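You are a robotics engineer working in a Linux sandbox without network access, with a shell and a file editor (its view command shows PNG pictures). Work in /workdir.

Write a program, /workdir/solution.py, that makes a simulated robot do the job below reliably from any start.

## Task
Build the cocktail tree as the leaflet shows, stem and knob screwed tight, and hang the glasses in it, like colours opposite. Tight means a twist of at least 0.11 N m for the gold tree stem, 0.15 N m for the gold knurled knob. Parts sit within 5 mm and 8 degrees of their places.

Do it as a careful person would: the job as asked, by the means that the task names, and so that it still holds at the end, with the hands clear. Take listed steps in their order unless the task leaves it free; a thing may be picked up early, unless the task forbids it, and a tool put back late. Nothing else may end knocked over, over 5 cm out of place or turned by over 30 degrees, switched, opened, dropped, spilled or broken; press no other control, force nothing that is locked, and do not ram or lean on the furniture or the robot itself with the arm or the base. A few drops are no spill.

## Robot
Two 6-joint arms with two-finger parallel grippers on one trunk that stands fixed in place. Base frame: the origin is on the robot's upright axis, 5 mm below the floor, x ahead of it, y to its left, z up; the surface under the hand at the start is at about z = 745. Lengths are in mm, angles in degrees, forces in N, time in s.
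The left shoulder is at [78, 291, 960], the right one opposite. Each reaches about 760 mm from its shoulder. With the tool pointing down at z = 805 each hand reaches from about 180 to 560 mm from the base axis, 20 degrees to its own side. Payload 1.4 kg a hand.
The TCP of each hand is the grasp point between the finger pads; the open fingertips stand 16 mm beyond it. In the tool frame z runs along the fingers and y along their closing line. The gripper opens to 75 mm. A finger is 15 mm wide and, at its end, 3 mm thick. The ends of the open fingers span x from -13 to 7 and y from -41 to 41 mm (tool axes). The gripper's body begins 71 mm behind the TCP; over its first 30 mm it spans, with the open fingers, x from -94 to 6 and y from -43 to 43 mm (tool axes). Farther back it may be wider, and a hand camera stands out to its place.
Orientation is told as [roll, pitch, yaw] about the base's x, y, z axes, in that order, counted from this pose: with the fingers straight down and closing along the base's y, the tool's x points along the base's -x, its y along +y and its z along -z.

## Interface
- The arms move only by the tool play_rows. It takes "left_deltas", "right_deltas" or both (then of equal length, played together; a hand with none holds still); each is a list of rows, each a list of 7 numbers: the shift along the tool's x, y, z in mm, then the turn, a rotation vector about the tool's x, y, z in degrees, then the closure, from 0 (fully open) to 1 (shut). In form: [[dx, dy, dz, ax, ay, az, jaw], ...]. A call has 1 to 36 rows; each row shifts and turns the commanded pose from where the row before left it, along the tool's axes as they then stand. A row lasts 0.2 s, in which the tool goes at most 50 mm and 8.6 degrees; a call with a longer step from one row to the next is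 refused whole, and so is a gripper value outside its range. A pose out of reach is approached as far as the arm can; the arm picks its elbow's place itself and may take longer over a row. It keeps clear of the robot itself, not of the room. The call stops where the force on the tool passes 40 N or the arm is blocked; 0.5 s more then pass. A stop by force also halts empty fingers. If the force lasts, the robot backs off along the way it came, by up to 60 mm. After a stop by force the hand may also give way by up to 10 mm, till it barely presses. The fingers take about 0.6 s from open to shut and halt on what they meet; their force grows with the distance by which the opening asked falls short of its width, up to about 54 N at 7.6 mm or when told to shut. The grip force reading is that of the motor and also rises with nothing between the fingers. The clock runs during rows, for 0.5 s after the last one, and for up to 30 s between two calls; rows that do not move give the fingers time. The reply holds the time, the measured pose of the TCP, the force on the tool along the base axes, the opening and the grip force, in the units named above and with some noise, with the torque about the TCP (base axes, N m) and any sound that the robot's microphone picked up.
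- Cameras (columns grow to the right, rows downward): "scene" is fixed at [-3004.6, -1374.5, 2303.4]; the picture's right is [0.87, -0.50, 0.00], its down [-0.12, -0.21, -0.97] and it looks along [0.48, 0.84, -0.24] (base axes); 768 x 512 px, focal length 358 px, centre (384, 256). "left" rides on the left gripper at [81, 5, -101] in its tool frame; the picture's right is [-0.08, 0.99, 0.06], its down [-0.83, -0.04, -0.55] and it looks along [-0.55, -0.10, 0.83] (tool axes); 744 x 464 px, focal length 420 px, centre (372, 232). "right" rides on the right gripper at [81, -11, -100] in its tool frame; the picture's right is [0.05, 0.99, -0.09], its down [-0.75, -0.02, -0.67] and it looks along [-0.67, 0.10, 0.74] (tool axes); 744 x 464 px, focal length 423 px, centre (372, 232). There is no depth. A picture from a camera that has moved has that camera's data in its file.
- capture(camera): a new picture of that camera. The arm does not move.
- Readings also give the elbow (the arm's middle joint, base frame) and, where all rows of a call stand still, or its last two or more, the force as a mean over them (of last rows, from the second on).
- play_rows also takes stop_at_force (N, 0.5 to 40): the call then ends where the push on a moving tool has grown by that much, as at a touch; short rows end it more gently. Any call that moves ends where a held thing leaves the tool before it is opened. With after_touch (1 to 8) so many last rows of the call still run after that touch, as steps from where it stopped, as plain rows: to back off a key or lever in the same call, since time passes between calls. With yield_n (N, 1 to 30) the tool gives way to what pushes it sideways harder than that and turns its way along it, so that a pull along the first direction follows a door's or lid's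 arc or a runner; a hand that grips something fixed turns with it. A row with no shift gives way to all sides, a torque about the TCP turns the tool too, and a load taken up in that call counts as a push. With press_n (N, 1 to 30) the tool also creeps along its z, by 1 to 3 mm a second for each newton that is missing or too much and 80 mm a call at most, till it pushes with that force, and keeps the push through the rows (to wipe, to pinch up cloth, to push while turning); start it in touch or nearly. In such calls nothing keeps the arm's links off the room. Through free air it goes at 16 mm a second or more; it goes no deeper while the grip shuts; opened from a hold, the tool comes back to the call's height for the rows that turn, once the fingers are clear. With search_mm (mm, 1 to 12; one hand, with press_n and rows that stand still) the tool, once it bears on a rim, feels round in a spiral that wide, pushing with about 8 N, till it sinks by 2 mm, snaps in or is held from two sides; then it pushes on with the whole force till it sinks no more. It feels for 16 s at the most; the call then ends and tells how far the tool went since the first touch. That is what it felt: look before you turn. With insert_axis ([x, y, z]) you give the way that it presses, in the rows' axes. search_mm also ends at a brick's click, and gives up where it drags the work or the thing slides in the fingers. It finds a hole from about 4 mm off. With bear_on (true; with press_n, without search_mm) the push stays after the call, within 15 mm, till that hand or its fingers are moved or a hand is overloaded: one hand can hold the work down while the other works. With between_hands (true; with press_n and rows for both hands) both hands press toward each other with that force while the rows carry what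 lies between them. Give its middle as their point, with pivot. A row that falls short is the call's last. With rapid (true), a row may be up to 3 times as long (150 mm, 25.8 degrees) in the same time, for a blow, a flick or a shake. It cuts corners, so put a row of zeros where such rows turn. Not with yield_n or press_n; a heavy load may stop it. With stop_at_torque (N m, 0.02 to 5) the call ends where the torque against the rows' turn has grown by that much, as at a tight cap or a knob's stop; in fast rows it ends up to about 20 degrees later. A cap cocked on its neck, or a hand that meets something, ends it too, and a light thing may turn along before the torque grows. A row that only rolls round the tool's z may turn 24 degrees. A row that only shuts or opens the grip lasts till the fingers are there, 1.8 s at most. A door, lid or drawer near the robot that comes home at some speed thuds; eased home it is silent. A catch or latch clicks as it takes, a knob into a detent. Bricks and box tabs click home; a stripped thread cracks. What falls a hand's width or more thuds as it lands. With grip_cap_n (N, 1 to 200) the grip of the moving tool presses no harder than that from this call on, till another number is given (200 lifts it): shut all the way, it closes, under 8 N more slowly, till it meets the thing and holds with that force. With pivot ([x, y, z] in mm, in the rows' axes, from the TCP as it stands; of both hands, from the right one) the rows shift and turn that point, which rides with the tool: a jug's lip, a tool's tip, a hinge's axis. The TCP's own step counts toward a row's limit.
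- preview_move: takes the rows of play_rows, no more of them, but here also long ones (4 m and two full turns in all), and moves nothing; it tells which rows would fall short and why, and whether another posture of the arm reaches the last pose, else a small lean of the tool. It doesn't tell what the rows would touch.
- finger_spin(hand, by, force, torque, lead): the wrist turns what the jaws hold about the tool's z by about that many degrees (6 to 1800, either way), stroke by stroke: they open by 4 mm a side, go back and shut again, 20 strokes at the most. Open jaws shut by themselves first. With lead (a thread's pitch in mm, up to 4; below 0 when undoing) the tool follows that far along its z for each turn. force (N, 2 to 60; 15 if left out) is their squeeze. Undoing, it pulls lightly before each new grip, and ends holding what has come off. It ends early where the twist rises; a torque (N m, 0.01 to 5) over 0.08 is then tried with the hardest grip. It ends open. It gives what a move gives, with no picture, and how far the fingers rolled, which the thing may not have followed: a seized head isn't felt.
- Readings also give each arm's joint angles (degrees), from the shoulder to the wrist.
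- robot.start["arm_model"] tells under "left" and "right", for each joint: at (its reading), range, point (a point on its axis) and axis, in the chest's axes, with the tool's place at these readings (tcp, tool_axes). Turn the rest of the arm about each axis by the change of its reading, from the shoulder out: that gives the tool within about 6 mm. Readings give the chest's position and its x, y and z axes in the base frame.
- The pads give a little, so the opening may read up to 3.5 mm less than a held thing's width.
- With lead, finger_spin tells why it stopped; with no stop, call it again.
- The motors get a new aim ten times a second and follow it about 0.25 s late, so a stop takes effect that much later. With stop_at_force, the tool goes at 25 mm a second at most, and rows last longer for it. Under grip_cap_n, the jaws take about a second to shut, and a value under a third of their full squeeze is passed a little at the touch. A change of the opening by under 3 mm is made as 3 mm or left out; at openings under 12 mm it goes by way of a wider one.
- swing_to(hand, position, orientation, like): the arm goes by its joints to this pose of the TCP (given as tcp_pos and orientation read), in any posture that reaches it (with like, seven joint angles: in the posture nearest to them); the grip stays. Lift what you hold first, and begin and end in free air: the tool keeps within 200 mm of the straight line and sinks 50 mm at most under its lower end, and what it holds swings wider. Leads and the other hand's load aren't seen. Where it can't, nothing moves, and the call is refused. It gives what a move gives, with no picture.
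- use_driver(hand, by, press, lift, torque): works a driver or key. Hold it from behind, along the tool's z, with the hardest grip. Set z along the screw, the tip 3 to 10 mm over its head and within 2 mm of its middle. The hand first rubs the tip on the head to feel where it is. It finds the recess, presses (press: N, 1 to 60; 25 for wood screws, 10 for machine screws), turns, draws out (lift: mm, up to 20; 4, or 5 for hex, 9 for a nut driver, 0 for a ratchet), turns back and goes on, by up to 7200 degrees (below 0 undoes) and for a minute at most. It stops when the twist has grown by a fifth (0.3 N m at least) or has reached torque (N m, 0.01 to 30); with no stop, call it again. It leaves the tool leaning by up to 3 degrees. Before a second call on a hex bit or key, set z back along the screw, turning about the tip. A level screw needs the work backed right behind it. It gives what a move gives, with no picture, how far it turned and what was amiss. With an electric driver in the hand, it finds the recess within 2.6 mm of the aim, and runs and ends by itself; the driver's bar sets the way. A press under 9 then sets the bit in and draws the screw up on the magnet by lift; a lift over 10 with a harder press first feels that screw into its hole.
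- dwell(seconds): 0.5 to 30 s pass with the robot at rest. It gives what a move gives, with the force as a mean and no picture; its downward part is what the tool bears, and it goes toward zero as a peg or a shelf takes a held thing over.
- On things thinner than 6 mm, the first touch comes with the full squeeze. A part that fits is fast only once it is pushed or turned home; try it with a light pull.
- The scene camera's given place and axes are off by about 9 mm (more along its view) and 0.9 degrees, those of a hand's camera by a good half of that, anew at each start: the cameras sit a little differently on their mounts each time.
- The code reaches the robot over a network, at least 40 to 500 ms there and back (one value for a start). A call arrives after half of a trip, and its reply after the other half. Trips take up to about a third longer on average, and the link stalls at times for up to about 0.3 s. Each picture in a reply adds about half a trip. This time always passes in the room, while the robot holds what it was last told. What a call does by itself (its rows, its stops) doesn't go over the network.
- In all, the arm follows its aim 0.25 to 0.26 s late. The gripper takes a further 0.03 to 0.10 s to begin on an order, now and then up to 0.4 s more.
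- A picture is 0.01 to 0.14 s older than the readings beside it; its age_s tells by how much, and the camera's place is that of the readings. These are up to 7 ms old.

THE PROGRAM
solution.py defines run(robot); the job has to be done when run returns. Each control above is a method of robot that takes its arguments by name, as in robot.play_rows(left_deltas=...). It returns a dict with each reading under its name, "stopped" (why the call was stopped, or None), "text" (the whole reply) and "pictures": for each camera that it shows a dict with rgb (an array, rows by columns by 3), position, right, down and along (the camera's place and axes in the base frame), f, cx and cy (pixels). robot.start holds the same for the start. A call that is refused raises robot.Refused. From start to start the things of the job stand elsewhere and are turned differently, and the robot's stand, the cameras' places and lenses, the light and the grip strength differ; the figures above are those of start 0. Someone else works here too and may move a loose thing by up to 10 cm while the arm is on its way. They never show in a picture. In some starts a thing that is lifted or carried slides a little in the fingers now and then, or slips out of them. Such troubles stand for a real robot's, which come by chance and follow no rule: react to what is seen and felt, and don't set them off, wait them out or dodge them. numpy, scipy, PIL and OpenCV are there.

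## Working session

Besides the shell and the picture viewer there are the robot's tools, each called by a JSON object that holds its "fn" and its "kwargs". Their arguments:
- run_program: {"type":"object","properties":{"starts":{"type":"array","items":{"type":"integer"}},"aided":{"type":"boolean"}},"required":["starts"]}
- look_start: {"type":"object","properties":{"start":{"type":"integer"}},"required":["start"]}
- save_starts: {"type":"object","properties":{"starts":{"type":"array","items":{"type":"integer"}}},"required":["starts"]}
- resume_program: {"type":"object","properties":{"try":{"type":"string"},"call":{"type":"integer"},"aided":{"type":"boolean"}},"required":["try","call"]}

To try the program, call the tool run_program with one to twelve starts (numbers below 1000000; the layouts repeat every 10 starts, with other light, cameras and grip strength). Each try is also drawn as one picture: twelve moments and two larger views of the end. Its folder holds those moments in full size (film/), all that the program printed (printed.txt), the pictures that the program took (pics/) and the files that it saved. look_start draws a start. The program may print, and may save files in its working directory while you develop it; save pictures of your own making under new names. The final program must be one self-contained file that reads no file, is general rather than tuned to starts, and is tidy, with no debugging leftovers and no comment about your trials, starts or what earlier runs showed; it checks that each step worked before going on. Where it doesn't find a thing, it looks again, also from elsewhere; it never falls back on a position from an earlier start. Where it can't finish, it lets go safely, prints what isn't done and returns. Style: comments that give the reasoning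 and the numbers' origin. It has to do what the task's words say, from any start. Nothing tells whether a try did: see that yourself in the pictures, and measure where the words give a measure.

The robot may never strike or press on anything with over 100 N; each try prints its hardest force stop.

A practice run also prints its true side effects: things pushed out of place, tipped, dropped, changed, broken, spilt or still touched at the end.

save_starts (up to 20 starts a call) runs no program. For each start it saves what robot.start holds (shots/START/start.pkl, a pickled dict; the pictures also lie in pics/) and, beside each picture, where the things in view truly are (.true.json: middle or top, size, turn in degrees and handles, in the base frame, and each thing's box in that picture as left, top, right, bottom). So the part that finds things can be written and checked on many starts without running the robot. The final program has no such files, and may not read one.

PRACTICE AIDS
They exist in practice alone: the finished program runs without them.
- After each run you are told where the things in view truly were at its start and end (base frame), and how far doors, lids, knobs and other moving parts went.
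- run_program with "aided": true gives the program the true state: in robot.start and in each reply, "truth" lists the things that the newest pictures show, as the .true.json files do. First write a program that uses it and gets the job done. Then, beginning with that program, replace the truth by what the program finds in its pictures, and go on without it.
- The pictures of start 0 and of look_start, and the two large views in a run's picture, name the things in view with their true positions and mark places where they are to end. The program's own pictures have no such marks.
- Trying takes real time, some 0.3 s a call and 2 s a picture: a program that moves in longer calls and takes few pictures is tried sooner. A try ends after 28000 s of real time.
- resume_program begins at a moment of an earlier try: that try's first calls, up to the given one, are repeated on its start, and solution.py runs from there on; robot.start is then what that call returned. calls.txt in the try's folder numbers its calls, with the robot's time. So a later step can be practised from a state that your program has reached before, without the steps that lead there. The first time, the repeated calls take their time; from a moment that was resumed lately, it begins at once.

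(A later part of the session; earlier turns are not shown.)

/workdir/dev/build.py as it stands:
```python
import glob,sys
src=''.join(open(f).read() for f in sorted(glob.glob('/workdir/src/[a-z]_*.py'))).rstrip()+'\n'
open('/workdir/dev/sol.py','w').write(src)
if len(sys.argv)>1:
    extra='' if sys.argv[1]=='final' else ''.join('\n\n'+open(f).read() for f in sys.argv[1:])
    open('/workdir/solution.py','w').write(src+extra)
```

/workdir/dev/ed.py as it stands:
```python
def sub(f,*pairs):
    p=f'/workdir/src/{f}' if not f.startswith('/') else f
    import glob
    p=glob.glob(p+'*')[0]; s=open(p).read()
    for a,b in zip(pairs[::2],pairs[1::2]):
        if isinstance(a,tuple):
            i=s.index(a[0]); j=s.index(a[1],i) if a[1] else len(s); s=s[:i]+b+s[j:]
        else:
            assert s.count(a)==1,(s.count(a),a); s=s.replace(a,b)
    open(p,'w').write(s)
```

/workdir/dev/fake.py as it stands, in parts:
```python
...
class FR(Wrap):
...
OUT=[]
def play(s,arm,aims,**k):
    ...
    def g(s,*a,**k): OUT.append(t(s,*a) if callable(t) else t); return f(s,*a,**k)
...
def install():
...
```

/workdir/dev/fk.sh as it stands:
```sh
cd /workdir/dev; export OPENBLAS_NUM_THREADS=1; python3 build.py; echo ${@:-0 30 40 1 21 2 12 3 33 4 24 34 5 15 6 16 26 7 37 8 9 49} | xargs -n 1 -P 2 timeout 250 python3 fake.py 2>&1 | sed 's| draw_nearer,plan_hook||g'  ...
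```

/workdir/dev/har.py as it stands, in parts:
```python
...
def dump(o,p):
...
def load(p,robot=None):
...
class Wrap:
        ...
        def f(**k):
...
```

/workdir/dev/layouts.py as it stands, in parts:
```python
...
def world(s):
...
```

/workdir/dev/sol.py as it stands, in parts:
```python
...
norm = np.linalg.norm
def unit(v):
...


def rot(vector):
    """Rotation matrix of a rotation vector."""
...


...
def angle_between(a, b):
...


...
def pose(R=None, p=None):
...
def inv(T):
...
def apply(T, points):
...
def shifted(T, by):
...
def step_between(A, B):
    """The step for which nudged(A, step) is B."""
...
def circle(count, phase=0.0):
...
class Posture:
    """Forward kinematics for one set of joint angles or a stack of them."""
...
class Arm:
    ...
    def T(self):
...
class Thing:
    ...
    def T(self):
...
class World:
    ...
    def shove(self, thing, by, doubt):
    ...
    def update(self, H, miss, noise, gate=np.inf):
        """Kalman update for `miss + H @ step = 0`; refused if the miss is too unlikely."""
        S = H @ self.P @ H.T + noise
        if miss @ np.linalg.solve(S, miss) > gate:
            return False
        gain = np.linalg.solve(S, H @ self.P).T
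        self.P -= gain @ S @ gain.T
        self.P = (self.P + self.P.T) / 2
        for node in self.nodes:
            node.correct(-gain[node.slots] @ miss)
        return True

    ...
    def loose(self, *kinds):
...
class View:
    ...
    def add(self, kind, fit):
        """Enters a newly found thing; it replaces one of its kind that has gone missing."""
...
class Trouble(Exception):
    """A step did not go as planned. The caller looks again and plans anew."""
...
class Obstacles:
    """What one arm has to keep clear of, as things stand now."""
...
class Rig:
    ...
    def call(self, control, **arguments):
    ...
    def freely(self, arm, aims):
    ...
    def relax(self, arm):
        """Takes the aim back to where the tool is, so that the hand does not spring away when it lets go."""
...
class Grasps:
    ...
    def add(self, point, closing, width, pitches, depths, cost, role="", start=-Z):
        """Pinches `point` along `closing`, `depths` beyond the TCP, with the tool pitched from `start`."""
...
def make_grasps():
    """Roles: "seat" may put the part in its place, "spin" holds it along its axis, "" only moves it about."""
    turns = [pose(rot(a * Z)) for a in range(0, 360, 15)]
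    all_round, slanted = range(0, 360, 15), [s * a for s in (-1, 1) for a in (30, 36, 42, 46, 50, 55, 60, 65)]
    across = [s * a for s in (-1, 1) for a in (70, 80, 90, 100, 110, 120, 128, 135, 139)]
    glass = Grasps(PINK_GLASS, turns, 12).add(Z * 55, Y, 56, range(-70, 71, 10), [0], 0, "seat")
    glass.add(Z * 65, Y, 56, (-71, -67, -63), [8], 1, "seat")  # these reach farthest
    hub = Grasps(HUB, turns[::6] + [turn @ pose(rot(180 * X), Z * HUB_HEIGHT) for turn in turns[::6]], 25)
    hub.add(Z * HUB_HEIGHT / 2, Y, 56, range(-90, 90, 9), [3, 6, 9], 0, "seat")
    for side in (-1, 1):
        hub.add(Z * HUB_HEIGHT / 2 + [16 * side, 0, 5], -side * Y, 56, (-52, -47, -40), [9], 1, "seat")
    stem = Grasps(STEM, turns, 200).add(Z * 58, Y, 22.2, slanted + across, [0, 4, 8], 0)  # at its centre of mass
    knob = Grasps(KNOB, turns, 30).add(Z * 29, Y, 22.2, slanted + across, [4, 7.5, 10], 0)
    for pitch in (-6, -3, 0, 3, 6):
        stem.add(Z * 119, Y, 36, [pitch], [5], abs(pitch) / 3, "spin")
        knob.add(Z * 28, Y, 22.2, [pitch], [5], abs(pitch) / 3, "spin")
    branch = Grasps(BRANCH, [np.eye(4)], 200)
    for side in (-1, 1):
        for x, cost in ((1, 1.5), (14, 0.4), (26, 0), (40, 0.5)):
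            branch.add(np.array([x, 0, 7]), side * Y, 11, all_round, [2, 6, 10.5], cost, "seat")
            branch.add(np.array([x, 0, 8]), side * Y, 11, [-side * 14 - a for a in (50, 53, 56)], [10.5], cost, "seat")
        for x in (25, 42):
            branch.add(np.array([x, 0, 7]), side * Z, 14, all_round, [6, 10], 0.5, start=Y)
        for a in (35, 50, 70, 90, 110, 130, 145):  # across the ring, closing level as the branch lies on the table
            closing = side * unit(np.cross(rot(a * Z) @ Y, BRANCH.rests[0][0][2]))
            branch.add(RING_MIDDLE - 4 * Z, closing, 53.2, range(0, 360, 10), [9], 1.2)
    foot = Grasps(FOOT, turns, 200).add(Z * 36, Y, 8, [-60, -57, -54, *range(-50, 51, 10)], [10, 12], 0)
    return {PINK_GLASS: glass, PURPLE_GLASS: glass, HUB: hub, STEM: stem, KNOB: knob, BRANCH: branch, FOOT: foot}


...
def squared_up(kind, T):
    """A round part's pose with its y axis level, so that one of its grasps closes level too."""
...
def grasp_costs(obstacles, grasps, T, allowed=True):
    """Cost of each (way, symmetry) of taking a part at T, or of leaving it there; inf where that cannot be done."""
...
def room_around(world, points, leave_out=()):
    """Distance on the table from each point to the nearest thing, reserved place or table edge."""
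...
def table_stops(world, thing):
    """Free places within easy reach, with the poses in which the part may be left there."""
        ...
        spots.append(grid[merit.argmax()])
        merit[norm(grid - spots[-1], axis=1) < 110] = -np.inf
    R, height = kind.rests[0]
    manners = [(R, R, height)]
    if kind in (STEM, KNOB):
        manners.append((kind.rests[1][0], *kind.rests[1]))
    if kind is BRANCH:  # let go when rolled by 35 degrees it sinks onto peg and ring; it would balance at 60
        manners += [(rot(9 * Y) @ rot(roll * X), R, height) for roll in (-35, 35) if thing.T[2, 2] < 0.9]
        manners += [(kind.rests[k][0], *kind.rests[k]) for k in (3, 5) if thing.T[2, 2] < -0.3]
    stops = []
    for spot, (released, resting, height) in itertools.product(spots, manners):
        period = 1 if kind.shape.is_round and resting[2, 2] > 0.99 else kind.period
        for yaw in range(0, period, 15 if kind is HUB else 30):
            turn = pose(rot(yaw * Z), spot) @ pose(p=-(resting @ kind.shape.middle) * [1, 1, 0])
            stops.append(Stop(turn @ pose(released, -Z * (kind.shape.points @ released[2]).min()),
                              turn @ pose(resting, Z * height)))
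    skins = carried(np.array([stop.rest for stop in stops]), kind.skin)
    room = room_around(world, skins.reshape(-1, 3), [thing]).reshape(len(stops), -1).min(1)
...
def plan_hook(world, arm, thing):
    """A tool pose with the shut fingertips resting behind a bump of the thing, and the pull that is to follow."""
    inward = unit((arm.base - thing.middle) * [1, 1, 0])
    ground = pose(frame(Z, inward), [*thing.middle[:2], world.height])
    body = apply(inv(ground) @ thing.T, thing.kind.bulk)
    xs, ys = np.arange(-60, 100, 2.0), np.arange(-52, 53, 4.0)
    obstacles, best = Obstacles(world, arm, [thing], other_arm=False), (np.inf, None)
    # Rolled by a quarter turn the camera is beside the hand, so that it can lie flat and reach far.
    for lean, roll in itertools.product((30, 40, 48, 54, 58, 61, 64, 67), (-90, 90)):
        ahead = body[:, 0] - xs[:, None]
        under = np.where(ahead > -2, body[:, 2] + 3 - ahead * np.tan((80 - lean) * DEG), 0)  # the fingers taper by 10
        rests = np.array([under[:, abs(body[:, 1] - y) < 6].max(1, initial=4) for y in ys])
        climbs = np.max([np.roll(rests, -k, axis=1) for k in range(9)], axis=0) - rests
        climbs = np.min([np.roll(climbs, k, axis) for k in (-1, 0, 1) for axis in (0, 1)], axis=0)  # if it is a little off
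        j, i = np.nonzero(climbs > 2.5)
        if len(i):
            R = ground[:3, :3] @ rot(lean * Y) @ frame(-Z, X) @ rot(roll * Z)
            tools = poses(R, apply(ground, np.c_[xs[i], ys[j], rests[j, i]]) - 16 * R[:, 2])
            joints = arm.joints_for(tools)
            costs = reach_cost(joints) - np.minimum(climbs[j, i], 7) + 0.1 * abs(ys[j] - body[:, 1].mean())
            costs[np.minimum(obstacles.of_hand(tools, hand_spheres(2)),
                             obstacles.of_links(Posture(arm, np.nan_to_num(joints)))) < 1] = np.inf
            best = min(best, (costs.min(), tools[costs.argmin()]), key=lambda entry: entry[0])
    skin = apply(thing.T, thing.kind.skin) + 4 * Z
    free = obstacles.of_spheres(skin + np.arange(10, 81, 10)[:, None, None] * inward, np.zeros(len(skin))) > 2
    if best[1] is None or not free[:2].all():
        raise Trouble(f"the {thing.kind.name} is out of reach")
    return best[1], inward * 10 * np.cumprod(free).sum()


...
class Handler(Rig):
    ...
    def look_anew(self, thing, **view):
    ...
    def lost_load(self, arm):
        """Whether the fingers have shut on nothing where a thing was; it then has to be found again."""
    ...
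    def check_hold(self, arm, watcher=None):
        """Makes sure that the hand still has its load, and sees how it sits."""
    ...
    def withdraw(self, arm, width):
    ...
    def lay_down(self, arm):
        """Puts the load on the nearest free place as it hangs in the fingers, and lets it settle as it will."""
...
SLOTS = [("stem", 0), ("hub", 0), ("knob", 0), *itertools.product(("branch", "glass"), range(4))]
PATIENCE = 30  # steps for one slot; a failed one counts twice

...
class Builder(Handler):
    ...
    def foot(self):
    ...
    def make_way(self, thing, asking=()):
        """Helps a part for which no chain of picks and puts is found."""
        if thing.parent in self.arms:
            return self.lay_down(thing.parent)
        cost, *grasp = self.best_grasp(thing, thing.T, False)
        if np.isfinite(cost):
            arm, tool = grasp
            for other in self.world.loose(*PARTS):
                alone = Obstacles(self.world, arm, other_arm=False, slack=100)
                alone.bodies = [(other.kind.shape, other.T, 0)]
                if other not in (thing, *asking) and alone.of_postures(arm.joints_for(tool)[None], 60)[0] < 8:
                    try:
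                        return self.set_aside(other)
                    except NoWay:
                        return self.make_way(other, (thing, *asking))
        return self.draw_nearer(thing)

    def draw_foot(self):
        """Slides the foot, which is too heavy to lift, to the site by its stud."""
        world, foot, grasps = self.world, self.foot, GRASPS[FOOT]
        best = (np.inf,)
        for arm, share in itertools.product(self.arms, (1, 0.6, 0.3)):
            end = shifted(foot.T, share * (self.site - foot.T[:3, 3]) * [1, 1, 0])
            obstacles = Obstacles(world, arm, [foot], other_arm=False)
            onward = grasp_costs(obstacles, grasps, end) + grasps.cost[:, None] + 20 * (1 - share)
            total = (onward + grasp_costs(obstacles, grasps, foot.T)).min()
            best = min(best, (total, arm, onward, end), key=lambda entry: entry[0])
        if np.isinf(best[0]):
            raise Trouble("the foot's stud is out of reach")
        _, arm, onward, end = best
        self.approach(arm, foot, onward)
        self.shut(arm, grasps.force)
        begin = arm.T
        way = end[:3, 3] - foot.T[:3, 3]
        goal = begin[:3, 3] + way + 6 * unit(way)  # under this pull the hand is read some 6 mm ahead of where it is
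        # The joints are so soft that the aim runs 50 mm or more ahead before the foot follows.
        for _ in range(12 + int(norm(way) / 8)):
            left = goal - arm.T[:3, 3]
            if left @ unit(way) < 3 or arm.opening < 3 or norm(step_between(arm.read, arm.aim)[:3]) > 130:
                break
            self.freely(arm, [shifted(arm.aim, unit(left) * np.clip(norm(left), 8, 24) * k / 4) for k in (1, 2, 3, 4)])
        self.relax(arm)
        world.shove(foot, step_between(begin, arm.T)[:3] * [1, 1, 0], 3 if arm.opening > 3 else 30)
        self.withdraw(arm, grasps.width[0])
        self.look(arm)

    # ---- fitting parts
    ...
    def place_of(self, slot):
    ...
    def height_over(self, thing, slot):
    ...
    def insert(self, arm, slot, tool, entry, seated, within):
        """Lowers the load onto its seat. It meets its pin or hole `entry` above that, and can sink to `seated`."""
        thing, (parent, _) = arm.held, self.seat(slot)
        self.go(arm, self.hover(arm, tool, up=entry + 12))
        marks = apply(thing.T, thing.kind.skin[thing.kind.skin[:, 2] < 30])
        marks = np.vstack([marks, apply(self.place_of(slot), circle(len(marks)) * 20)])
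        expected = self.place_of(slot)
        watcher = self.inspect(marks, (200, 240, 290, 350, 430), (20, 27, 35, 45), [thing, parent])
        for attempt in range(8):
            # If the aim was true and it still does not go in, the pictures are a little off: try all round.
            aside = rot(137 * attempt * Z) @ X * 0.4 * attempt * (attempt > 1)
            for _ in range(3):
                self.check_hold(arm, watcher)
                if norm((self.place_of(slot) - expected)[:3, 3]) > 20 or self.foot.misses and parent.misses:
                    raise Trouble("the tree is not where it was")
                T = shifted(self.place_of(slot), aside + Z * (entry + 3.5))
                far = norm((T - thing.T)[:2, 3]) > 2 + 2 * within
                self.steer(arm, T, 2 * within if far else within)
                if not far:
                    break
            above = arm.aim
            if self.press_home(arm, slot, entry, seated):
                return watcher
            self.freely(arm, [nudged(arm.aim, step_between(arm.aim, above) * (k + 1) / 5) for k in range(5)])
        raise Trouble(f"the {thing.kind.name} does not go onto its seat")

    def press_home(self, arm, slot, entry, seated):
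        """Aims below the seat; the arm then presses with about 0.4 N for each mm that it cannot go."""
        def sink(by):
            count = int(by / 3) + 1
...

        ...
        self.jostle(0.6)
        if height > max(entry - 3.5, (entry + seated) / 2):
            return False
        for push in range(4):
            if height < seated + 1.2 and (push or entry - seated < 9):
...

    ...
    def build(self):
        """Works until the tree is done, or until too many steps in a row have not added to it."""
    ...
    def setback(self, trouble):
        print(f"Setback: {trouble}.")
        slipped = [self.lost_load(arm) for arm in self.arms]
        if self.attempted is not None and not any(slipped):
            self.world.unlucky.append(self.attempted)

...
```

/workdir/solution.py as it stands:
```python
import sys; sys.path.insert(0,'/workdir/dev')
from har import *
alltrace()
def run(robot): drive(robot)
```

```bash
cd /workdir/dev; export OPENBLAS_NUM_THREADS=1; cat > e1.py <<'E'
from ed import sub
sub('f_world','''        """Kalman update for `miss + H @ step = 0`; refused if the miss is too unlikely."""
        S = H @ self.P @ H.T + noise
        if miss @ np.linalg.solve(S, miss) > gate:
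            return False
''','''        """Kalman update for `miss + H @ step = 0`. A miss counts less as it nears the gate, and beyond it not at all."""
        S = H @ self.P @ H.T + noise
        surprise = miss @ np.linalg.solve(S, miss) / gate
        if surprise > 1:
            return False
        S = S + noise * max(0, 3 * surprise - 1)
''')
sub('h_plan','''  # these reach farthest
''','''  # these reach farthest
    glass.add(Z * 50, Y, 56, [s * a for s in (-1, 1) for a in (85, 100, 115, 130)], [0], 0.5)
''',
'''        manners += [(kind.rests[k][0], *kind.rests[k]) for k in (3, 5) if thing.T[2, 2] < -0.3]
''','''        if thing.T[2, 2] < -0.3:  # from its back it goes by way of a side, or end over end onto its ring
            manners += [(kind.rests[k][0], *kind.rests[k]) for k in (3, 5)] + [(rot(55 * Y), R, height)]
    R = squared_up(kind, thing.T)[:3, :3]
    if thing.parent is world.table and all(angle_between(R[2], resting[2]) > 20 for _, resting, _ in manners):
        manners.append((R, R, -(kind.shape.points @ R[2]).min()))  # just as it lies now
''',
'''        climbs = np.max([np.roll(rests, -k, axis=1) for k in range(9)], axis=0) - rests
        climbs = np.min([np.roll(climbs, k, axis) for k in (-1, 0, 1) for axis in (0, 1)], axis=0)  # if it is a little off
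        j, i = np.nonzero(climbs > 2.5)
''','''        climbs = cv2.dilate(rests, np.ones((1, 9)), anchor=(0, 0)) - rests
        # On a flat top the tips hold by friction. Either hold has to bear an aim that is a little off.
        flat = (rests > 10) & (cv2.morphologyEx(rests, cv2.MORPH_GRADIENT, np.ones((7, 9))) < 1.5)
        climbs = np.where(flat, 2.6, cv2.erode(climbs, np.ones((3, 3))))
        j, i = np.nonzero(climbs > 2.5)
''')
sub('j_build','''            return self.lay_down(thing.parent)
        cost, *grasp''','''            return self.lay_down(thing.parent)
        believed = thing.T
        self.look_anew(thing)
        if thing.misses or norm(step_between(believed, thing.T)) > 5:
            return None
        cost, *grasp''',
('        # The joints are so soft that the aim','        self.withdraw(arm, grasps.width[0])'),'''        # The joints are so soft that the aim runs 50 mm or more ahead before the foot follows.
        for _ in range(12 + int(norm(way) / 8)):
            drawn, left = (arm.T - begin)[:3, 3] * [1, 1, 0], goal - arm.T[:3, 3]
            if left @ unit(way) < 3 or norm(drawn) > DRAG or norm(step_between(arm.read, arm.aim)[:3]) > 130:
                break
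            step = unit(left * [1, 1, 0]) * np.clip(norm(left), 8, 24) + Z * (left[2] - 0.5)
            if self.play(arm, [shifted(arm.aim, step * k / 4) for k in (1, 2, 3, 4)])["stopped"] or arm.opening < 3:
                break
        world.shove(foot, drawn, 3 if arm.opening > 3 else 20)
        self.relax(arm)
''',
'''PATIENCE = 30''','''DRAG = 110  # the stud creeps out of the fingertips under the pull, so they take it anew after this far
PATIENCE = 30''',
'''            if self.press_home(arm, slot, entry, seated):
                return watcher
''','''            if self.press_home(arm, slot, entry, seated):
                self.check_hold(arm, watcher)  # before it is let go
                if norm(apply(inv(self.place_of(slot)), thing.T[:3, 3]) - Z * seated) < 4:
                    return watcher
''',
'''        raise Trouble(f"the {thing.kind.name} does not go onto its seat")''','''            if thing.misses > 4:  # it no longer sits in the fingers as it is believed to
                break
        self.lay_down(arm)  # to be taken afresh
        raise Trouble(f"the {thing.kind.name} does not go onto its seat")''',
'''        if height > max(entry - 3.5, (entry + seated) / 2):
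            return False
''','''        entered = max(entry - 3.5, (entry + seated) / 2)
        for radius in (4, 7):  # it stands on the rim; the joints' friction leaves a mm or two of such a circle
            if height > entered:
                self.freely(arm, [shifted(arm.aim, out * radius) for out in circle(10)] + [arm.aim])
                height = self.height_over(arm.held, slot)
        if height > entered:
            return False
''',
'''        slipped = [self.lost_load(arm) for arm in self.arms]
''','''        self.call("dwell", seconds=2)  # time for emptied fingers to shut and for a fallen thing to come to rest
        slipped = [self.lost_load(arm) for arm in self.arms]
''')
E
python3 e1.py; python3 build.py; cat fake.py; ls ../runs/022_start15/ck ../runs/022_start9/ck | tr '\n' ' '
```

```text
"""kinematic stand-in: tests planning and flow only"""
from har import *
import layouts,har
from top import why
class FR(Wrap):
    Refused=KeyError
    def __init__(s): pass
def make(s):
    s0,w=load('lay.pkl')[s%10]
    for t in list(w.things):
        if not t.confirmed and sum(u.kind is t.kind for u in w.things)>t.kind.count: w.forget(t)
    f0,f=layouts.foot(s0),layouts.foot(s)
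    foot=[t for t in w.things if t.kind is FOOT][0]
    M=pose(rot((f['yaw']-f0['yaw'])*Z),[*f['centre'][:2],0])@pose(p=-foot.local[:3,3]*[1,1,0])
    for t in w.things: t.local=M@t.local; t.seen_from=[X*0,X*100]; t.misses=0
    tm=World.table_margin
    grid=box(MAP_X,MAP_Y,[0]); m=tm(w,apply(inv(M),grid)).reshape(w.white.shape)
    w.white,w.not_white=(m>0)*1.,(m<=0)*1.
    H=Builder.__new__(Builder); Rig.__init__=lambda s,r:None; H.arms=w.arms; H.world=w; H.__init__(None); H.robot=FR(); H.s=s
    for a in H.arms: a.read=a.aim=Posture(a,PARKED).tool
    return H
Arm.adrift=Thing.seated=False
OUT=[]
def play(s,arm,aims,**k):
    N[0]+=1
    if np.isnan(arm.joints(aims[-1])).any(): OUT.append('NAN'); return {'stopped':None}
    arm.read=arm.aim=aims[-1]
    if arm.jaw<1: arm.opening=75*(1-arm.jaw)
    arm.twist=0
    return {'stopped':None}
def shut(s,arm,f): arm.jaw=1.; arm.opening=s.wd
def look(s,arm):
    w=s.world; w.pictures+=1
    for t in w.things: t.seen_in=w.pictures; t.seen_from.append(arm.camera.T[:3,3])
ap=Handler.approach
def approach(s,arm,t,on):
    way=ap(s,arm,t,on); sk=min(norm(step_between(t.T@x,arm.T)[3:]) for x in GRASPS[t.kind].tools[way])>9; s.wd=GRASPS[t.kind].width[way]; OUT.append(arm.name[0].upper()+t.kind.name[:2]+'~'*int(sk)); return way
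def press(s,arm,slot,*a):
    arm.read=arm.aim=shifted(arm.read,-Z*s.height_over(arm.held,slot)); tilt=angle_between(arm.held.T[:3,2]*np.sign(arm.held.T[2,2]),Z); OUT.append('+'+(f'{tilt:.0f}' if tilt>2.5 else '')); return True
ins=Handler.inspect
def inspect(s,*a,**k):
    r=ins(s,*a,**k)
    if r is None: OUT.append('(blind)')
    return r
def tag(name,t):
    f=getattr(Builder,name)
    def g(s,*a,**k): OUT.append(t(s,*a) if callable(t) else t); return f(s,*a,**k)
    setattr(Builder,name,g)
def install():
    Rig.play,Rig.shut,Rig.look,Handler.approach,Builder.press_home,Handler.inspect=play,shut,look,approach,press,inspect
    Builder.run_down=lambda *a:1
    World.see=lambda *a:None; FR.start={'pictures':{'left':0,'right':0}}
    tag('set_aside','>'); tag('draw_nearer',lambda s,t:f'HOOK-{t.kind.name[:2]}'); tag('lay_down','LAY'); tag('draw_foot',lambda s:f'DRAG{norm((s.site-s.foot.middle)[:2]):.0f}')
    def setback(s,t):
        OUT.append(f'[{t} '+','.join(f.name for f in traceback.extract_tb(t.__traceback__)[2:] if 'sol' in f.filename and f.name not in('next_step','travel','route'))+']')
        if s.attempted is not None: s.world.unlucky.append(s.attempted)
        dump(s,f'/tmp/f{s.s}.pkl'); assert sum(x[0]=='[' for x in OUT)<2
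    rt=Obstacles.route
    def route(o,a,b):
        try: return rt(o,a,b)
        except Trouble:
            if not any(x[0]=='q' for x in OUT): OUT.append(why(o,a)+' -> '+why(o,b))
            raise
    Obstacles.route=route
    Builder.setback=setback
    ns=Builder.next_step
    def step(s,*a):
        if len(OUT)>90: raise RuntimeError('loop')
        return ns(s,*a)
    Builder.next_step=step
if __name__=='__main__':
    install()
    for s in map(int,sys.argv[1:]):
        OUT.clear(); H=make(s); t0=time.time()
        try: H.build()
        except AssertionError: pass
        except Exception: OUT.append(traceback.format_exc()[-300:] if len(OUT)<90 else 'LOOP'); dump(H,f'/tmp/f{s}.pkl')
        print(s,len(H.tree),f'{time.time()-t0:.0f}s',H.site[:2],' '.join(OUT).replace('> ','>').replace(' +','+'),flush=True)
        if 'Error' in OUT[-1]: sys.exit(255)
../runs/022_start15/ck: 0.pkl 216.pkl 245.pkl 32.pkl 421.pkl 451.pkl 478.pkl 492.pkl 51.pkl  ../runs/022_start9/ck: 0.pkl 223.pkl 258.pkl 29.pkl 471.pkl 49.pkl 53.pkl 589.pkl 670.pkl 688.pkl 733.pkl 74.pkl 761.pkl 850.pkl 859.pkl 862.pkl 884.pkl 
```

```bash
cd /workdir/dev; export OPENBLAS_NUM_THREADS=1; sed -i 's/shifted(arm.read,-Z\*s.height_over(arm.held,slot))/shifted(arm.read,-Z*(s.height_over(arm.held,slot)-a[1]))/' fake.py; cat > drop.py <<'E'
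"""drop.py run ck kind rest n : random resting poses of a fallen part"""
from fake import *
install()
def one(run,ck,name,rest,seed):
    H=load(f'/workdir/runs/{run}/ck/{ck}.pkl',FR()); H.s=f'd{seed}'; w=H.world; w.unlucky=[]; H.lost_at=None; rng=np.random.default_rng(seed)
    for a in H.arms: a.read=a.aim=Posture(a,PARKED).tool
    for t in w.things: t.misses=0
    free=[s for s in SLOTS if s not in H.tree]; slot,kinds=H.due(free)
    ts=w.loose(*kinds); t=min(ts,key=lambda t:t.T[2,2]); R,h=t.kind.rests[rest]
    while seed:
        p=H.foot.T[:3,3]*[1,1,0]+np.r_[rng.uniform(-230,200),rng.uniform(-350,350),0]; R1=rot(rng.uniform(0,360)*Z)@R
        t.local=pose(R1,p-(R1@t.kind.shape.middle)*[1,1,0]+Z*h); w.reserved=[]
        if room_around(w,apply(t.T,t.kind.skin),[t]).min()>3: break
    w.remoteness=lambda x:0 if x is t else 1
    OUT.clear(); n=len(H.tree); t0=time.time(); p=t.middle; rel=norm((p-H.foot.middle)[:2])
    S.SLOTS[:]=list(H.tree)+[slot]
    import har; import fake; fake.dump=lambda *a:0
    try: H.build()
    except AssertionError: pass
    except Exception: OUT.append(traceback.format_exc()[-300:] if len(OUT)<90 else 'LOOP')
    del w.remoteness; har.dump(H,f'/tmp/fd{seed}.pkl')
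    print(seed,'ok' if len(H.tree)>n else 'FAIL',f'{time.time()-t0:.0f}s',p[:2].round(),int(rel),' '.join(OUT).replace('> ','>').replace(' +','+')[:150],flush=True)
if __name__=='__main__':
    all_=list(SLOTS); a=sys.argv
    for seed in map(int,a[4:]): S.SLOTS[:]=all_; one(a[1],a[2],'',int(a[3]),seed)
E
(python3 drop.py 022_start15 492 2 0 1 2 3 4 5 6 7 8 9 > /tmp/a.txt 2>&1 &  python3 drop.py 022_start9 884 1 20 21 22 23 24 25 26 27 28 29 0 > /tmp/b.txt 2>&1; wait); cat /tmp/a.txt /tmp/b.txt
```

```text
0 FAIL 7s [488. 384.] 452 HOOK-br [the branch is out of reach draw_nearer,plan_hook] HOOK-br [the branch is out of reach draw_nearer,plan_hook]
1 FAIL 14s [ 537. -181.] 221 HOOK-br HOOK-br HOOK-br [the branch is out of reach draw_nearer,plan_hook] HOOK-br [the branch is out of reach draw_nearer,plan_hook]
2 FAIL 8s [ 241. -191.] 183 HOOK-br [the branch is out of reach draw_nearer,plan_hook] HOOK-br [the branch is out of reach draw_nearer,plan_hook]
3 FAIL 14s [ 540. -201.] 235 HOOK-br HOOK-br HOOK-br [the branch is out of reach draw_nearer,plan_hook] HOOK-br [the branch is out of reach draw_nearer,plan_hook]
4 FAIL 24s [ 474. -278.] 255 >Rpu HOOK-br >Rpi HOOK-br >Rpu HOOK-br HOOK-br [the right arm has no room to approach draw_nearer,hover] HOOK-br [the branch is out of reach draw_near
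5 FAIL 4s [ 252. -362.] 330 >Rpu HOOK-br [the right arm has no room to approach draw_nearer,hover] HOOK-br [the branch is out of reach draw_nearer,plan_hook]
6 FAIL 6s [290. 291.] 348 HOOK-br [the left arm has no room to approach draw_nearer,hover] HOOK-br [the branch is out of reach draw_nearer,plan_hook]
7 FAIL 10s [523.  41.] 187 HOOK-br HOOK-br HOOK-br [the branch is out of reach draw_nearer,plan_hook] HOOK-br [the branch is out of reach draw_nearer,plan_hook]
8 FAIL 6s [269. 291.] 352 HOOK-br [the left arm has no room to approach draw_nearer,hover] HOOK-br [the branch is out of reach draw_nearer,plan_hook]
9 FAIL 12s [ 503. -199.] 207 HOOK-br HOOK-br HOOK-br [the branch is out of reach draw_nearer,plan_hook] HOOK-br [the branch is out of reach draw_nearer,plan_hook]
20 ok 0s [232. 436.] 388 Lpi+
21 ok 1s [ 480. -116.] 220 Rpi Lpi+
22 ok 4s [ 347. -115.] 222 q[-15. -25. 100.  65.  90.   0.] all[10.7] links[30.] hand[30.] ->q[ 49.   69.3  34.3  82.3  70.1 -99.6] all[1.] links[30.] hand[2.6] [the left arm fi
23 ok 2s [238. 203.] 210 q[-15. -25. 100.  65.  90.   0.] all[9.] links[30.] hand[30.] ->q[ 62.5  52.1  70.   42.8  61.6 -59.9] all[0.8] links[0.8] hand[-0.4] [the right arm f
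24 ok 0s [ 565. -194.] 323 Rpi+
25 ok 0s [ 258. -254.] 384 Lpi+
26 ok 1s [401. -90.] 186 Lpi Lpi+
27 ok 1s [328. 397.] 315 Lpi+
28 ok 4s [ 540. -204.] 322 Rpi q[-15. -25. 100.  65.  90.   0.] all[10.7] links[30.] hand[30.] ->q[ 48.9  59.7  55.4  64.4  60.  -83.7] all[7.3] links[7.3] hand[2.] [the left ar
29 ok 0s [ 303. -164.] 284 Rpi+
0 ok 1s [ 237. -215.] 359 Rpi Lpi+
```

```bash
cd /workdir/dev; export OPENBLAS_NUM_THREADS=1; cat > e1.py <<'E'
from ed import sub
sub('h_plan','''        for x in (25, 42):
''','''        for x in (12, 28):  # for one that lies on its back
            branch.add(np.array([x, 0, 3.5]), side * Y, 11, (0, 20, 35, 45, 50, -20, -35, -45, -50), [10], 1, start=Z)
        for x in (25, 42):
''')
E
python3 e1.py; python3 build.py; (python3 drop.py 022_start15 492 2 0 1 2 3 4 5 6 7 8 9 > /tmp/a.txt 2>&1 &  python3 drop.py 022_start15 492 3 20 21 22 23 24 25 26 27 28 29 > /tmp/b.txt 2>&1; wait); cat /tmp/a.txt /tmp/b.txt
```

```text
0 FAIL 9s [488. 384.] 452 HOOK-br [the branch is out of reach draw_nearer,plan_hook] HOOK-br [the branch is out of reach draw_nearer,plan_hook]
1 FAIL 13s [ 537. -181.] 221 HOOK-br HOOK-br HOOK-br [the branch is out of reach draw_nearer,plan_hook] HOOK-br [the branch is out of reach draw_nearer,plan_hook]
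2 FAIL 9s [ 241. -191.] 183 >Rpu HOOK-br [the branch is out of reach draw_nearer,plan_hook] HOOK-br [the branch is out of reach draw_nearer,plan_hook]
3 FAIL 14s [ 540. -201.] 235 HOOK-br HOOK-br HOOK-br [the branch is out of reach draw_nearer,plan_hook] HOOK-br [the branch is out of reach draw_nearer,plan_hook]
4 FAIL 27s [ 474. -278.] 255 >Rpu HOOK-br >Rpi HOOK-br >Rpu HOOK-br HOOK-br [the right arm has no room to approach draw_nearer,hover] HOOK-br [the branch is out of reach draw_near
5 FAIL 11s [ 252. -362.] 330 >Rpu HOOK-br [the right arm has no room to approach draw_nearer,hover] >Rpu HOOK-br [the branch is out of reach draw_nearer,plan_hook]
6 FAIL 8s [290. 291.] 348 HOOK-br [the left arm has no room to approach draw_nearer,hover] HOOK-br [the branch is out of reach draw_nearer,plan_hook]
7 FAIL 20s [523.  41.] 187 HOOK-br HOOK-br HOOK-br [the branch is out of reach draw_nearer,plan_hook] HOOK-br [the branch is out of reach draw_nearer,plan_hook]
8 FAIL 8s [269. 291.] 352 HOOK-br [the left arm has no room to approach draw_nearer,hover] HOOK-br [the branch is out of reach draw_nearer,plan_hook]
9 FAIL 14s [ 503. -199.] 207 HOOK-br HOOK-br HOOK-br [the branch is out of reach draw_nearer,plan_hook] HOOK-br [the branch is out of reach draw_nearer,plan_hook]
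20 ok 7s [ 259. -348.] 315 Rbr Lbr Lbr+
21 ok 5s [ 311. -321.] 275 Rbr Rbr Rbr+
22 ok 3s [ 286. -260.] 222 Rbr~ Rbr+
23 ok 2s [ 216. -247.] 243 Rbr Rbr+
24 ok 2s [ 505. -339.] 324 Rbr Rbr+
25 ok 2s [281. 150.] 214 Lbr Lbr+
26 ok 2s [ 402. -281.] 235 Rbr Rbr+
27 ok 2s [268. 252.] 315 Lbr Lbr+
28 ok 2s [506. 266.] 348 Lbr Lbr+
29 ok 5s [ 243. -309.] 284 Rbr Lbr Lbr+
```

```bash
cd /workdir/dev; export OPENBLAS_NUM_THREADS=1; cat > t.py <<'E'
from fake import *
H=load('/workdir/runs/022_start15/ck/492.pkl'); w=H.world; t=min(w.loose(BRANCH),key=lambda t:t.T[2,2]); g=GRASPS[BRANCH]
print(t.local)
o=Obstacles(w,H.arms[0],[t],other_arm=False)
c=grasp_costs(o,g,t.T)[:,0]; ok=np.flatnonzero(np.isfinite(c))
st=table_stops(w,t); C=np.array([grasp_costs(o,g,s.release,np.isfinite(c))[ok,0] for s in st])
for k,i in enumerate(ok): print(i,g.tools[i,0][:3,3],g.tools[i,0][:3,2].round(2).tolist(),g.tools[i,0][:3,1],c[i].round(1),np.isfinite(C[:,k]).sum())
print(len(g.cost),np.sum(g.cost==2))
E
python3 t.py
```

```text
[[ -0.2   1.    0.  498.5]
 [  1.    0.2   0.  333.4]
 [  0.    0.   -1.   14.3]
 [  0.    0.    0.    1. ]]
38 [ 0.   0.  -3.5] [0.0, 0.0, 1.0] [ 0. -1.  0.] 1.4 34
97 [13.   0.  -3.5] [0.0, 0.0, 1.0] [ 0. -1.  0.] 1.3 32
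210 [39.   0.  -3.5] [0.0, 0.0, 1.0] [ 0. -1.  0.] 1.2 39
219 [11.   0.  -6.5] [0.0, 0.0, 1.0] [ 0. -1.  0.] 1.0 32
222 [ 7.6  0.  -5.6] [0.34, 0.0, 0.94] [ 0. -1.  0.] 0.9 31
223 [ 5.4  0.  -4.1] [0.57, 0.0, 0.82] [ 0. -1.  0.] 2.3 23
227 [30.5  0.  -6.2] [-0.34, 0.0, 0.94] [ 0. -1.  0.] 0.8 39
228 [32.9  0.  -5.3] [-0.57, 0.0, 0.82] [ 0. -1.  0.] 0.8 25
501 [ 2.   0.  -3.5] [-0.0, 0.0, 1.0] [0. 1. 0.] 1.4 36
666 [41.   0.  -3.5] [-0.0, 0.0, 1.0] [0. 1. 0.] 1.2 39
703 [13.   0.  -6.5] [0.0, 0.0, 1.0] [0. 1. 0.] 1.3 40
704 [ 9.5  0.  -6.2] [0.34, 0.0, 0.94] [0. 1. 0.] 0.7 34
705 [ 7.1  0.  -5.3] [0.57, 0.0, 0.82] [0. 1. 0.] 0.8 18
712 [29.   0.  -6.5] [0.0, 0.0, 1.0] [0. 1. 0.] 1.7 40
713 [25.5  0.  -6.2] [0.34, 0.0, 0.94] [0. 1. 0.] 1.6 34
717 [32.4  0.  -5.6] [-0.34, 0.0, 0.94] [0. 1. 0.] 1.2 36
718 [34.6  0.  -4.1] [-0.57, 0.0, 0.82] [0. 1. 0.] 1.0 32
719 [35.8  0.  -2.9] [-0.71, 0.0, 0.71] [0. 1. 0.] 1.3 24
963 32
```

```bash
cd /workdir/dev; export OPENBLAS_NUM_THREADS=1; cat > e1.py <<'E'
from ed import sub
sub('h_plan','''        if thing.T[2, 2] < -0.3:  # from its back it goes by way of a side, or end over end onto its ring
            manners += [(kind.rests[k][0], *kind.rests[k]) for k in (3, 5)] + [(rot(55 * Y), R, height)]
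''','''        if thing.T[2, 2] < -0.3:  # from its back it goes end over end onto its ring, and tips onto its peg
            manners += [(rot(66 * Y), R, height)]
''','''        for x in (12, 28):  # for one that lies on its back
            branch.add(np.array([x, 0, 3.5]), side * Y, 11, (0, 20, 35, 45, 50, -20, -35, -45, -50), [10], 1, start=Z)
''','''        branch.add(np.array([14, 0, 3.5]), side * Y, 11, (0, 20, 35, 43, -20, -35, -43), [11], 1, start=Z)  # on its back
''')
E
python3 e1.py; python3 build.py; (python3 drop.py 022_start15 492 2 0 1 2 3 4 > /tmp/a.txt 2>&1 &  python3 drop.py 022_start15 492 2 5 6 7 8 9 > /tmp/b.txt 2>&1; wait); cat /tmp/a.txt /tmp/b.txt; bash fk.sh
```

```text
0 ok 7s [488. 384.] 452 Lbr Lbr Lbr+
1 ok 5s [ 537. -181.] 221 Rbr Rbr Rbr+
2 ok 6s [ 241. -191.] 183 Rbr Rbr Rbr+
3 ok 5s [ 540. -201.] 235 Rbr Rbr Rbr+
4 ok 4s [ 474. -278.] 255 Rbr Rbr Rbr+
5 ok 6s [ 252. -362.] 330 >Rpu Rbr Rbr Rbr+
6 ok 5s [290. 291.] 348 Lbr Rbr Rbr+
7 ok 5s [523.  41.] 187 Lbr Rbr Rbr+
8 ok 5s [269. 291.] 352 Lbr Rbr Rbr+
9 ok 4s [ 503. -199.] 207 Rbr Rbr Rbr+
30 11 10s [473.3 172.2] >Lbr >Lhu DRAG163 Lfo >Lbr >Lbr~ Rst Lst Lst+ Lhu+ Lkn Lkn Lkn+3 Lbr+ Lbr+ Rbr Lbr+ Lbr+ Lpu+ Rpi+ Rpi+ Rpu+
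0 11 10s [433.4 161.4] >Lhu DRAG123 Lfo >Lbr >Lkn >Lbr~ Lst Rst Lst+ Lhu+ Lkn Lkn+ Lbr+ Rbr Lbr+ Lbr Lbr+ Lbr+ Lpu+ Rpi+ Rpi+ Rpu (blind)+
40 11 10s [394.7 112.3] >Lhu DRAG104 Lfo >Lbr >Lkn~ Rst Lst Lst+ Lhu+ Lkn Lkn+ Lbr Lbr+ Lbr Lbr+ Lbr Lbr+ Lbr Lbr+ Rpu+ Rpi+ Rpi+ Rpu (blind)+
1 11 13s [ 471.3 -171. ] >Lst DRAG172 Rfo >Rpi Lst Rst+ Rhu+ Rkn Rkn+ Lbr Rbr+ Lbr Rbr+ Lbr Rbr+ Lbr Lbr Rbr+ Rpi+ Rpu+ Rpu+ Rpi+
21 0 6s [ 460. -200.] >Rpi >Rst DRAG315 Rfo DRAG197 Rfo DRAG79 Rfo >Rkn >Rpu >HOOK-br [the branch is out of reach] >HOOK-br [the branch is out of reach]
2 0 3s [380.  70.] DRAG138 Rfo >Lbr~ q[ 28.8  29.  132.9  38.7  68.9  88.7] all[5.1] links[30.] hand[-0.5] ->q[ 13.6  57.9  66.2  61.3 104.  -76. ] all[28.2] links[30.] hand[30.] [the left arm finds no free way set_aside,put_down,go] >[the left arm finds no free way set
12 0 4s [ 380. -500.] >Rst >Rkn DRAG200 Rfo DRAG80 Rfo >Rpu >Rbr~ >HOOK-br [the branch is out of reach] >HOOK-br [the branch is out of reach]
3 11 8s [ 432.4 -158. ] >Lst DRAG136 Rfo Lst Rst+ Rhu+ Rkn Rkn+ Lbr Rbr+ Rbr+ Rbr+ Lbr+ Rpu+ Rpi (blind)+ Rpi+ Rpu+
33 0 5s [430. 175.] >Lbr >Lbr >Lst DRAG321 Lfo DRAG199 Lfo DRAG76 Lfo >Lbr~ >HOOK-kn >HOOK-kn [the knob is out of reach] >HOOK-kn [the knob is out of reach]
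4 11 8s [433.9 221.2] DRAG83 Lfo >Lkn Lst Lst Lst+ Lhu+ Lkn Lkn+ Lbr+ Lbr Lbr+ Lbr Lbr+ HOOK-br Lbr+ Lpu+ Lpi+ Rpi+ Rpu (blind)+
24 11 8s [344.2  41.9] DRAG110 Lfo >Rkn Lst Lst+ Rhu+ Rkn Rkn Lkn+ Lbr+ Lbr+ Lbr+ Lbr Lbr+ Rpu+ Rpi+ Rpi (blind)+ Rpu (blind)+
34 11 9s [468. 159.] >Lkn Lst Lst+ Lhu+ Lkn Lkn+ Lbr+ Lbr Lbr+ Lbr Lbr+ Lbr+ Lpu+ Lpi+ Rpi+ Rpu+
5 11 13s [440.3 174.6] DRAG130 Lfo >Lbr >>Rpi >Rhu~ >HOOK-br >Lbr~ >HOOK-kn >Lkn~ Rst Lst+ Rhu+ Lkn Lkn Lkn+ Lbr+ Lbr+ Lbr+ Lbr Lbr+ Rpi+ Lpu+ Rpu+ Rpi (blind)+
15 11 8s [351.8 -56.4] DRAG46 Lfo Rst Rst Rst+ Rhu+ Rkn Rkn Rkn+ Lbr+ Lbr Lbr+ Lbr+ Lbr (blind)+ Rpu+ Rpi+ Rpi+ Rpu+
6 11 9s [462. 269.] Lst Lst+ Lhu+ Lkn Lkn Lkn+ Lbr Lbr+ Lbr Lbr+ Lbr+ Lbr+ Lpu+ Lpi+ Lpi+ Lpu+
16 11 8s [444.5 207.4] DRAG78 Lfo Lst Lst+ Lhu+ Lkn Lkn+ Lbr Lbr+ Lbr Lbr+ Lbr+ Lbr+ Lpu+ Rpi+ Rpi+ Lpu+
26 11 12s [ 413.9 -120.6] >Lst DRAG127 Rfo >Rhu >Rkn Lst Rst+ Rhu+ Rkn+ Rbr+ Lbr Rbr+ Lbr Rbr+ Lbr+ Rpu+ Rpi+ Rpi+ Rpu+
7 11 11s [435.6 207.8] >Lbr >Lhu DRAG305 Lfo DRAG186 Lfo DRAG66 Lfo >Lbr >HOOK-br >Lbr~ Rst Rst Lst+ Lhu+ Rkn Rkn Lkn+ Rbr Lbr+ Lbr+ Lbr+ Lbr Lbr+ Lpu+ Rpi+ Rpi+ Rpu (blind)+
37 11 10s [372.1  41.5] >Lhu DRAG168 Rfo DRAG48 Lfo >Lkn Rst Lst Lst+ Lhu+ Lkn Lkn Lkn+ Rbr+ Lbr+ Lbr Lbr+ Lbr Lbr+ Lpu+ Rpi+ Rpu+ Rpi (blind)+
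8 11 13s [395.4 119.1] >Lbr DRAG86 Lfo >Lkn~ >Lbr Rst Lst+ Rhu+ Lkn Rkn Lkn+ Lbr+ Lbr Lbr+ Lbr Lbr+ Lbr+ Lpi+ Rpu+ Rpu (blind)+ Rpi+
9 11 9s [440.2 103.1] >Lbr DRAG174 Lfo >Lkn Rst Lst+ Lhu+ Lkn Lkn Lkn+ Lbr+ Lbr Lbr+ Lbr+ Lbr Lbr+ Lpi+ Rpu+ Rpu+ Rpi+
49 11 10s [ 434.1 -156.6] >Rbr DRAG169 Rfo DRAG58 Rfo >Rhu >Lkn >Rbr Rst Rst+ Rhu+ Lkn Rkn+ Rbr+ Lbr Rbr+ Lbr Rbr+ Rbr Rbr+ Rpi+ Rpu+ Rpu+ Rpi+
```

```bash
cd /workdir/dev; export OPENBLAS_NUM_THREADS=1; cat layouts.py | head -30; cat > t.py <<'E'
import layouts
for L in range(10):
    print(L,*[f"{s}:({f['centre'][0]:.0f},{f['centre'][1]:.0f},{f['yaw']:.0f})" for s in range(L,60,10) for f in [layouts.foot(s)]])
E
python3 t.py; python3 fake.py 18 42 | cut -c1-250; python3 top.py /tmp/f21.pkl /tmp/f12.pkl /tmp/f33.pkl /tmp/f18.pkl /tmp/f42.pkl /tmp/f2.pkl
```

```text
import json,glob,numpy as np,pickle
def things(s):
    seen={}
    for c in ['left','right','scene']:
        for t in json.load(open(f'/workdir/shots/{s}/pics/000_{c}.true.json'))['things']: seen[(t['name'],tuple(t['centre']))]=t
    return list(seen.values())
def R(a): a=np.radians(a); return np.array([[np.cos(a),-np.sin(a)],[np.sin(a),np.cos(a)]])
def foot(s): return [t for t in things(s) if 'foot' in t['name']][0]
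S=sorted(int(p.split('/')[-1]) for p in glob.glob('/workdir/shots/*'))
LAY={}
for s in S:
    try: f=foot(s)
    except IndexError: continue
    for t in things(s):
        p=R(-f['yaw'])@(np.array(t['centre'][:2])-f['centre'][:2]); l=LAY.setdefault(s%10,[])
        if not any(n==t['name'] and np.linalg.norm(p-q)<30 for n,q,*_ in l): l.append((t['name'],p,t['yaw']-f['yaw'],t['tilt'],t['centre'][2]-f['foot_top_z'][0]))
def world(s):
    f=foot(s); return [(n,R(f['yaw'])@p+f['centre'][:2],y+f['yaw'],t,z) for n,p,y,t,z in LAY[s%10] if any(k in n for k in('tree','knob','hub','cordial','rest'))]
if __name__=='__main__':
  for s in S:
    try: W=world(s)
    except IndexError: print(s,'no foot'); continue
    d=lambda p:int(min(np.hypot(p[0]-60,p[1]-y) for y in(300,-300)))
    far=sorted([(d(p),n.split()[-1][:2]) for n,p,*_ in W if 'rest' not in n and 'foot' not in n])[::-1]; f=foot(s)
    print(s,[int(x) for x in f['centre'][:2]],d(f['centre']),'rot',int(f['yaw']-foot(s%10)['yaw']),'minx',int(min(w[1][0] for w in W)),' '.join(f'{n}{x}' for x,n in far if x>660 or x==far[0][0]))
0 0:(541,213,-94) 10:(541,213,-94) 20:(541,213,-94) 30:(593,165,-94) 40:(493,161,-94) 50:(541,213,-94)
1 1:(542,-76,-83) 11:(541,-76,-83) 21:(740,-55,-83) 31:(541,-76,-83) 41:(740,-55,-83) 51:(541,-76,-83)
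2 2:(470,-25,-103) 12:(590,-507,-148) 22:(470,-25,-103) 32:(470,-25,-103) 42:(750,-161,-148) 52:(470,-25,-103)
3 3:(506,-65,-59) 13:(506,-65,-59) 23:(506,-65,-59) 33:(712,21,-59) 43:(506,-65,-59) 53:(506,-65,-59)
4 4:(522,205,-112) 14:(522,205,-112) 24:(456,9,-112) 34:(468,159,-112) 44:(468,159,-112) 54:(522,205,-112)
5 5:(560,167,57) 15:(396,-21,57) 25:(560,167,57) 35:(560,167,57) 45:(560,167,57) 55:(396,-21,57)
6 6:(462,269,-70) 16:(522,175,-70) 26:(493,-29,-70) 36:(493,-29,-70) 46:(462,269,-70) 56:(522,175,-70)
7 7:(698,43,-92) 17:(698,43,-92) 27:(698,43,-92) 37:(544,5,-92) 47:(698,43,-92) 57:(544,5,-92)
8 8:(465,58,-79) 18:(664,77,-79) 28:(664,77,-79) 38:(664,77,-79) 48:(664,77,-79) 58:(664,77,-79)
9 9:(553,147,-89) 19:(553,147,-89) 29:(553,147,-89) 39:(553,147,-89) 49:(610,-102,-89) 59:(553,147,-89)
18 0 4s [450. 205.] >Lbr >Lkn DRAG258 Lfo DRAG137 Lfo >Lbr >HOOK-br >HOOK-br [the branch is out of reach draw_nearer,plan_hook] >HOOK-br [the branch is out of reach draw_nearer,plan_hook]
42 0 3s [ 410. -155.] >Rpi >Rst >Rkn DRAG330 Rfo DRAG210 Rfo DRAG90 Rfo >(blind) HOOK-br [the branch is out of reach draw_nearer,plan_hook] >(blind) HOOK-br [the branch is out of reach draw_nearer,plan_hook]
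```

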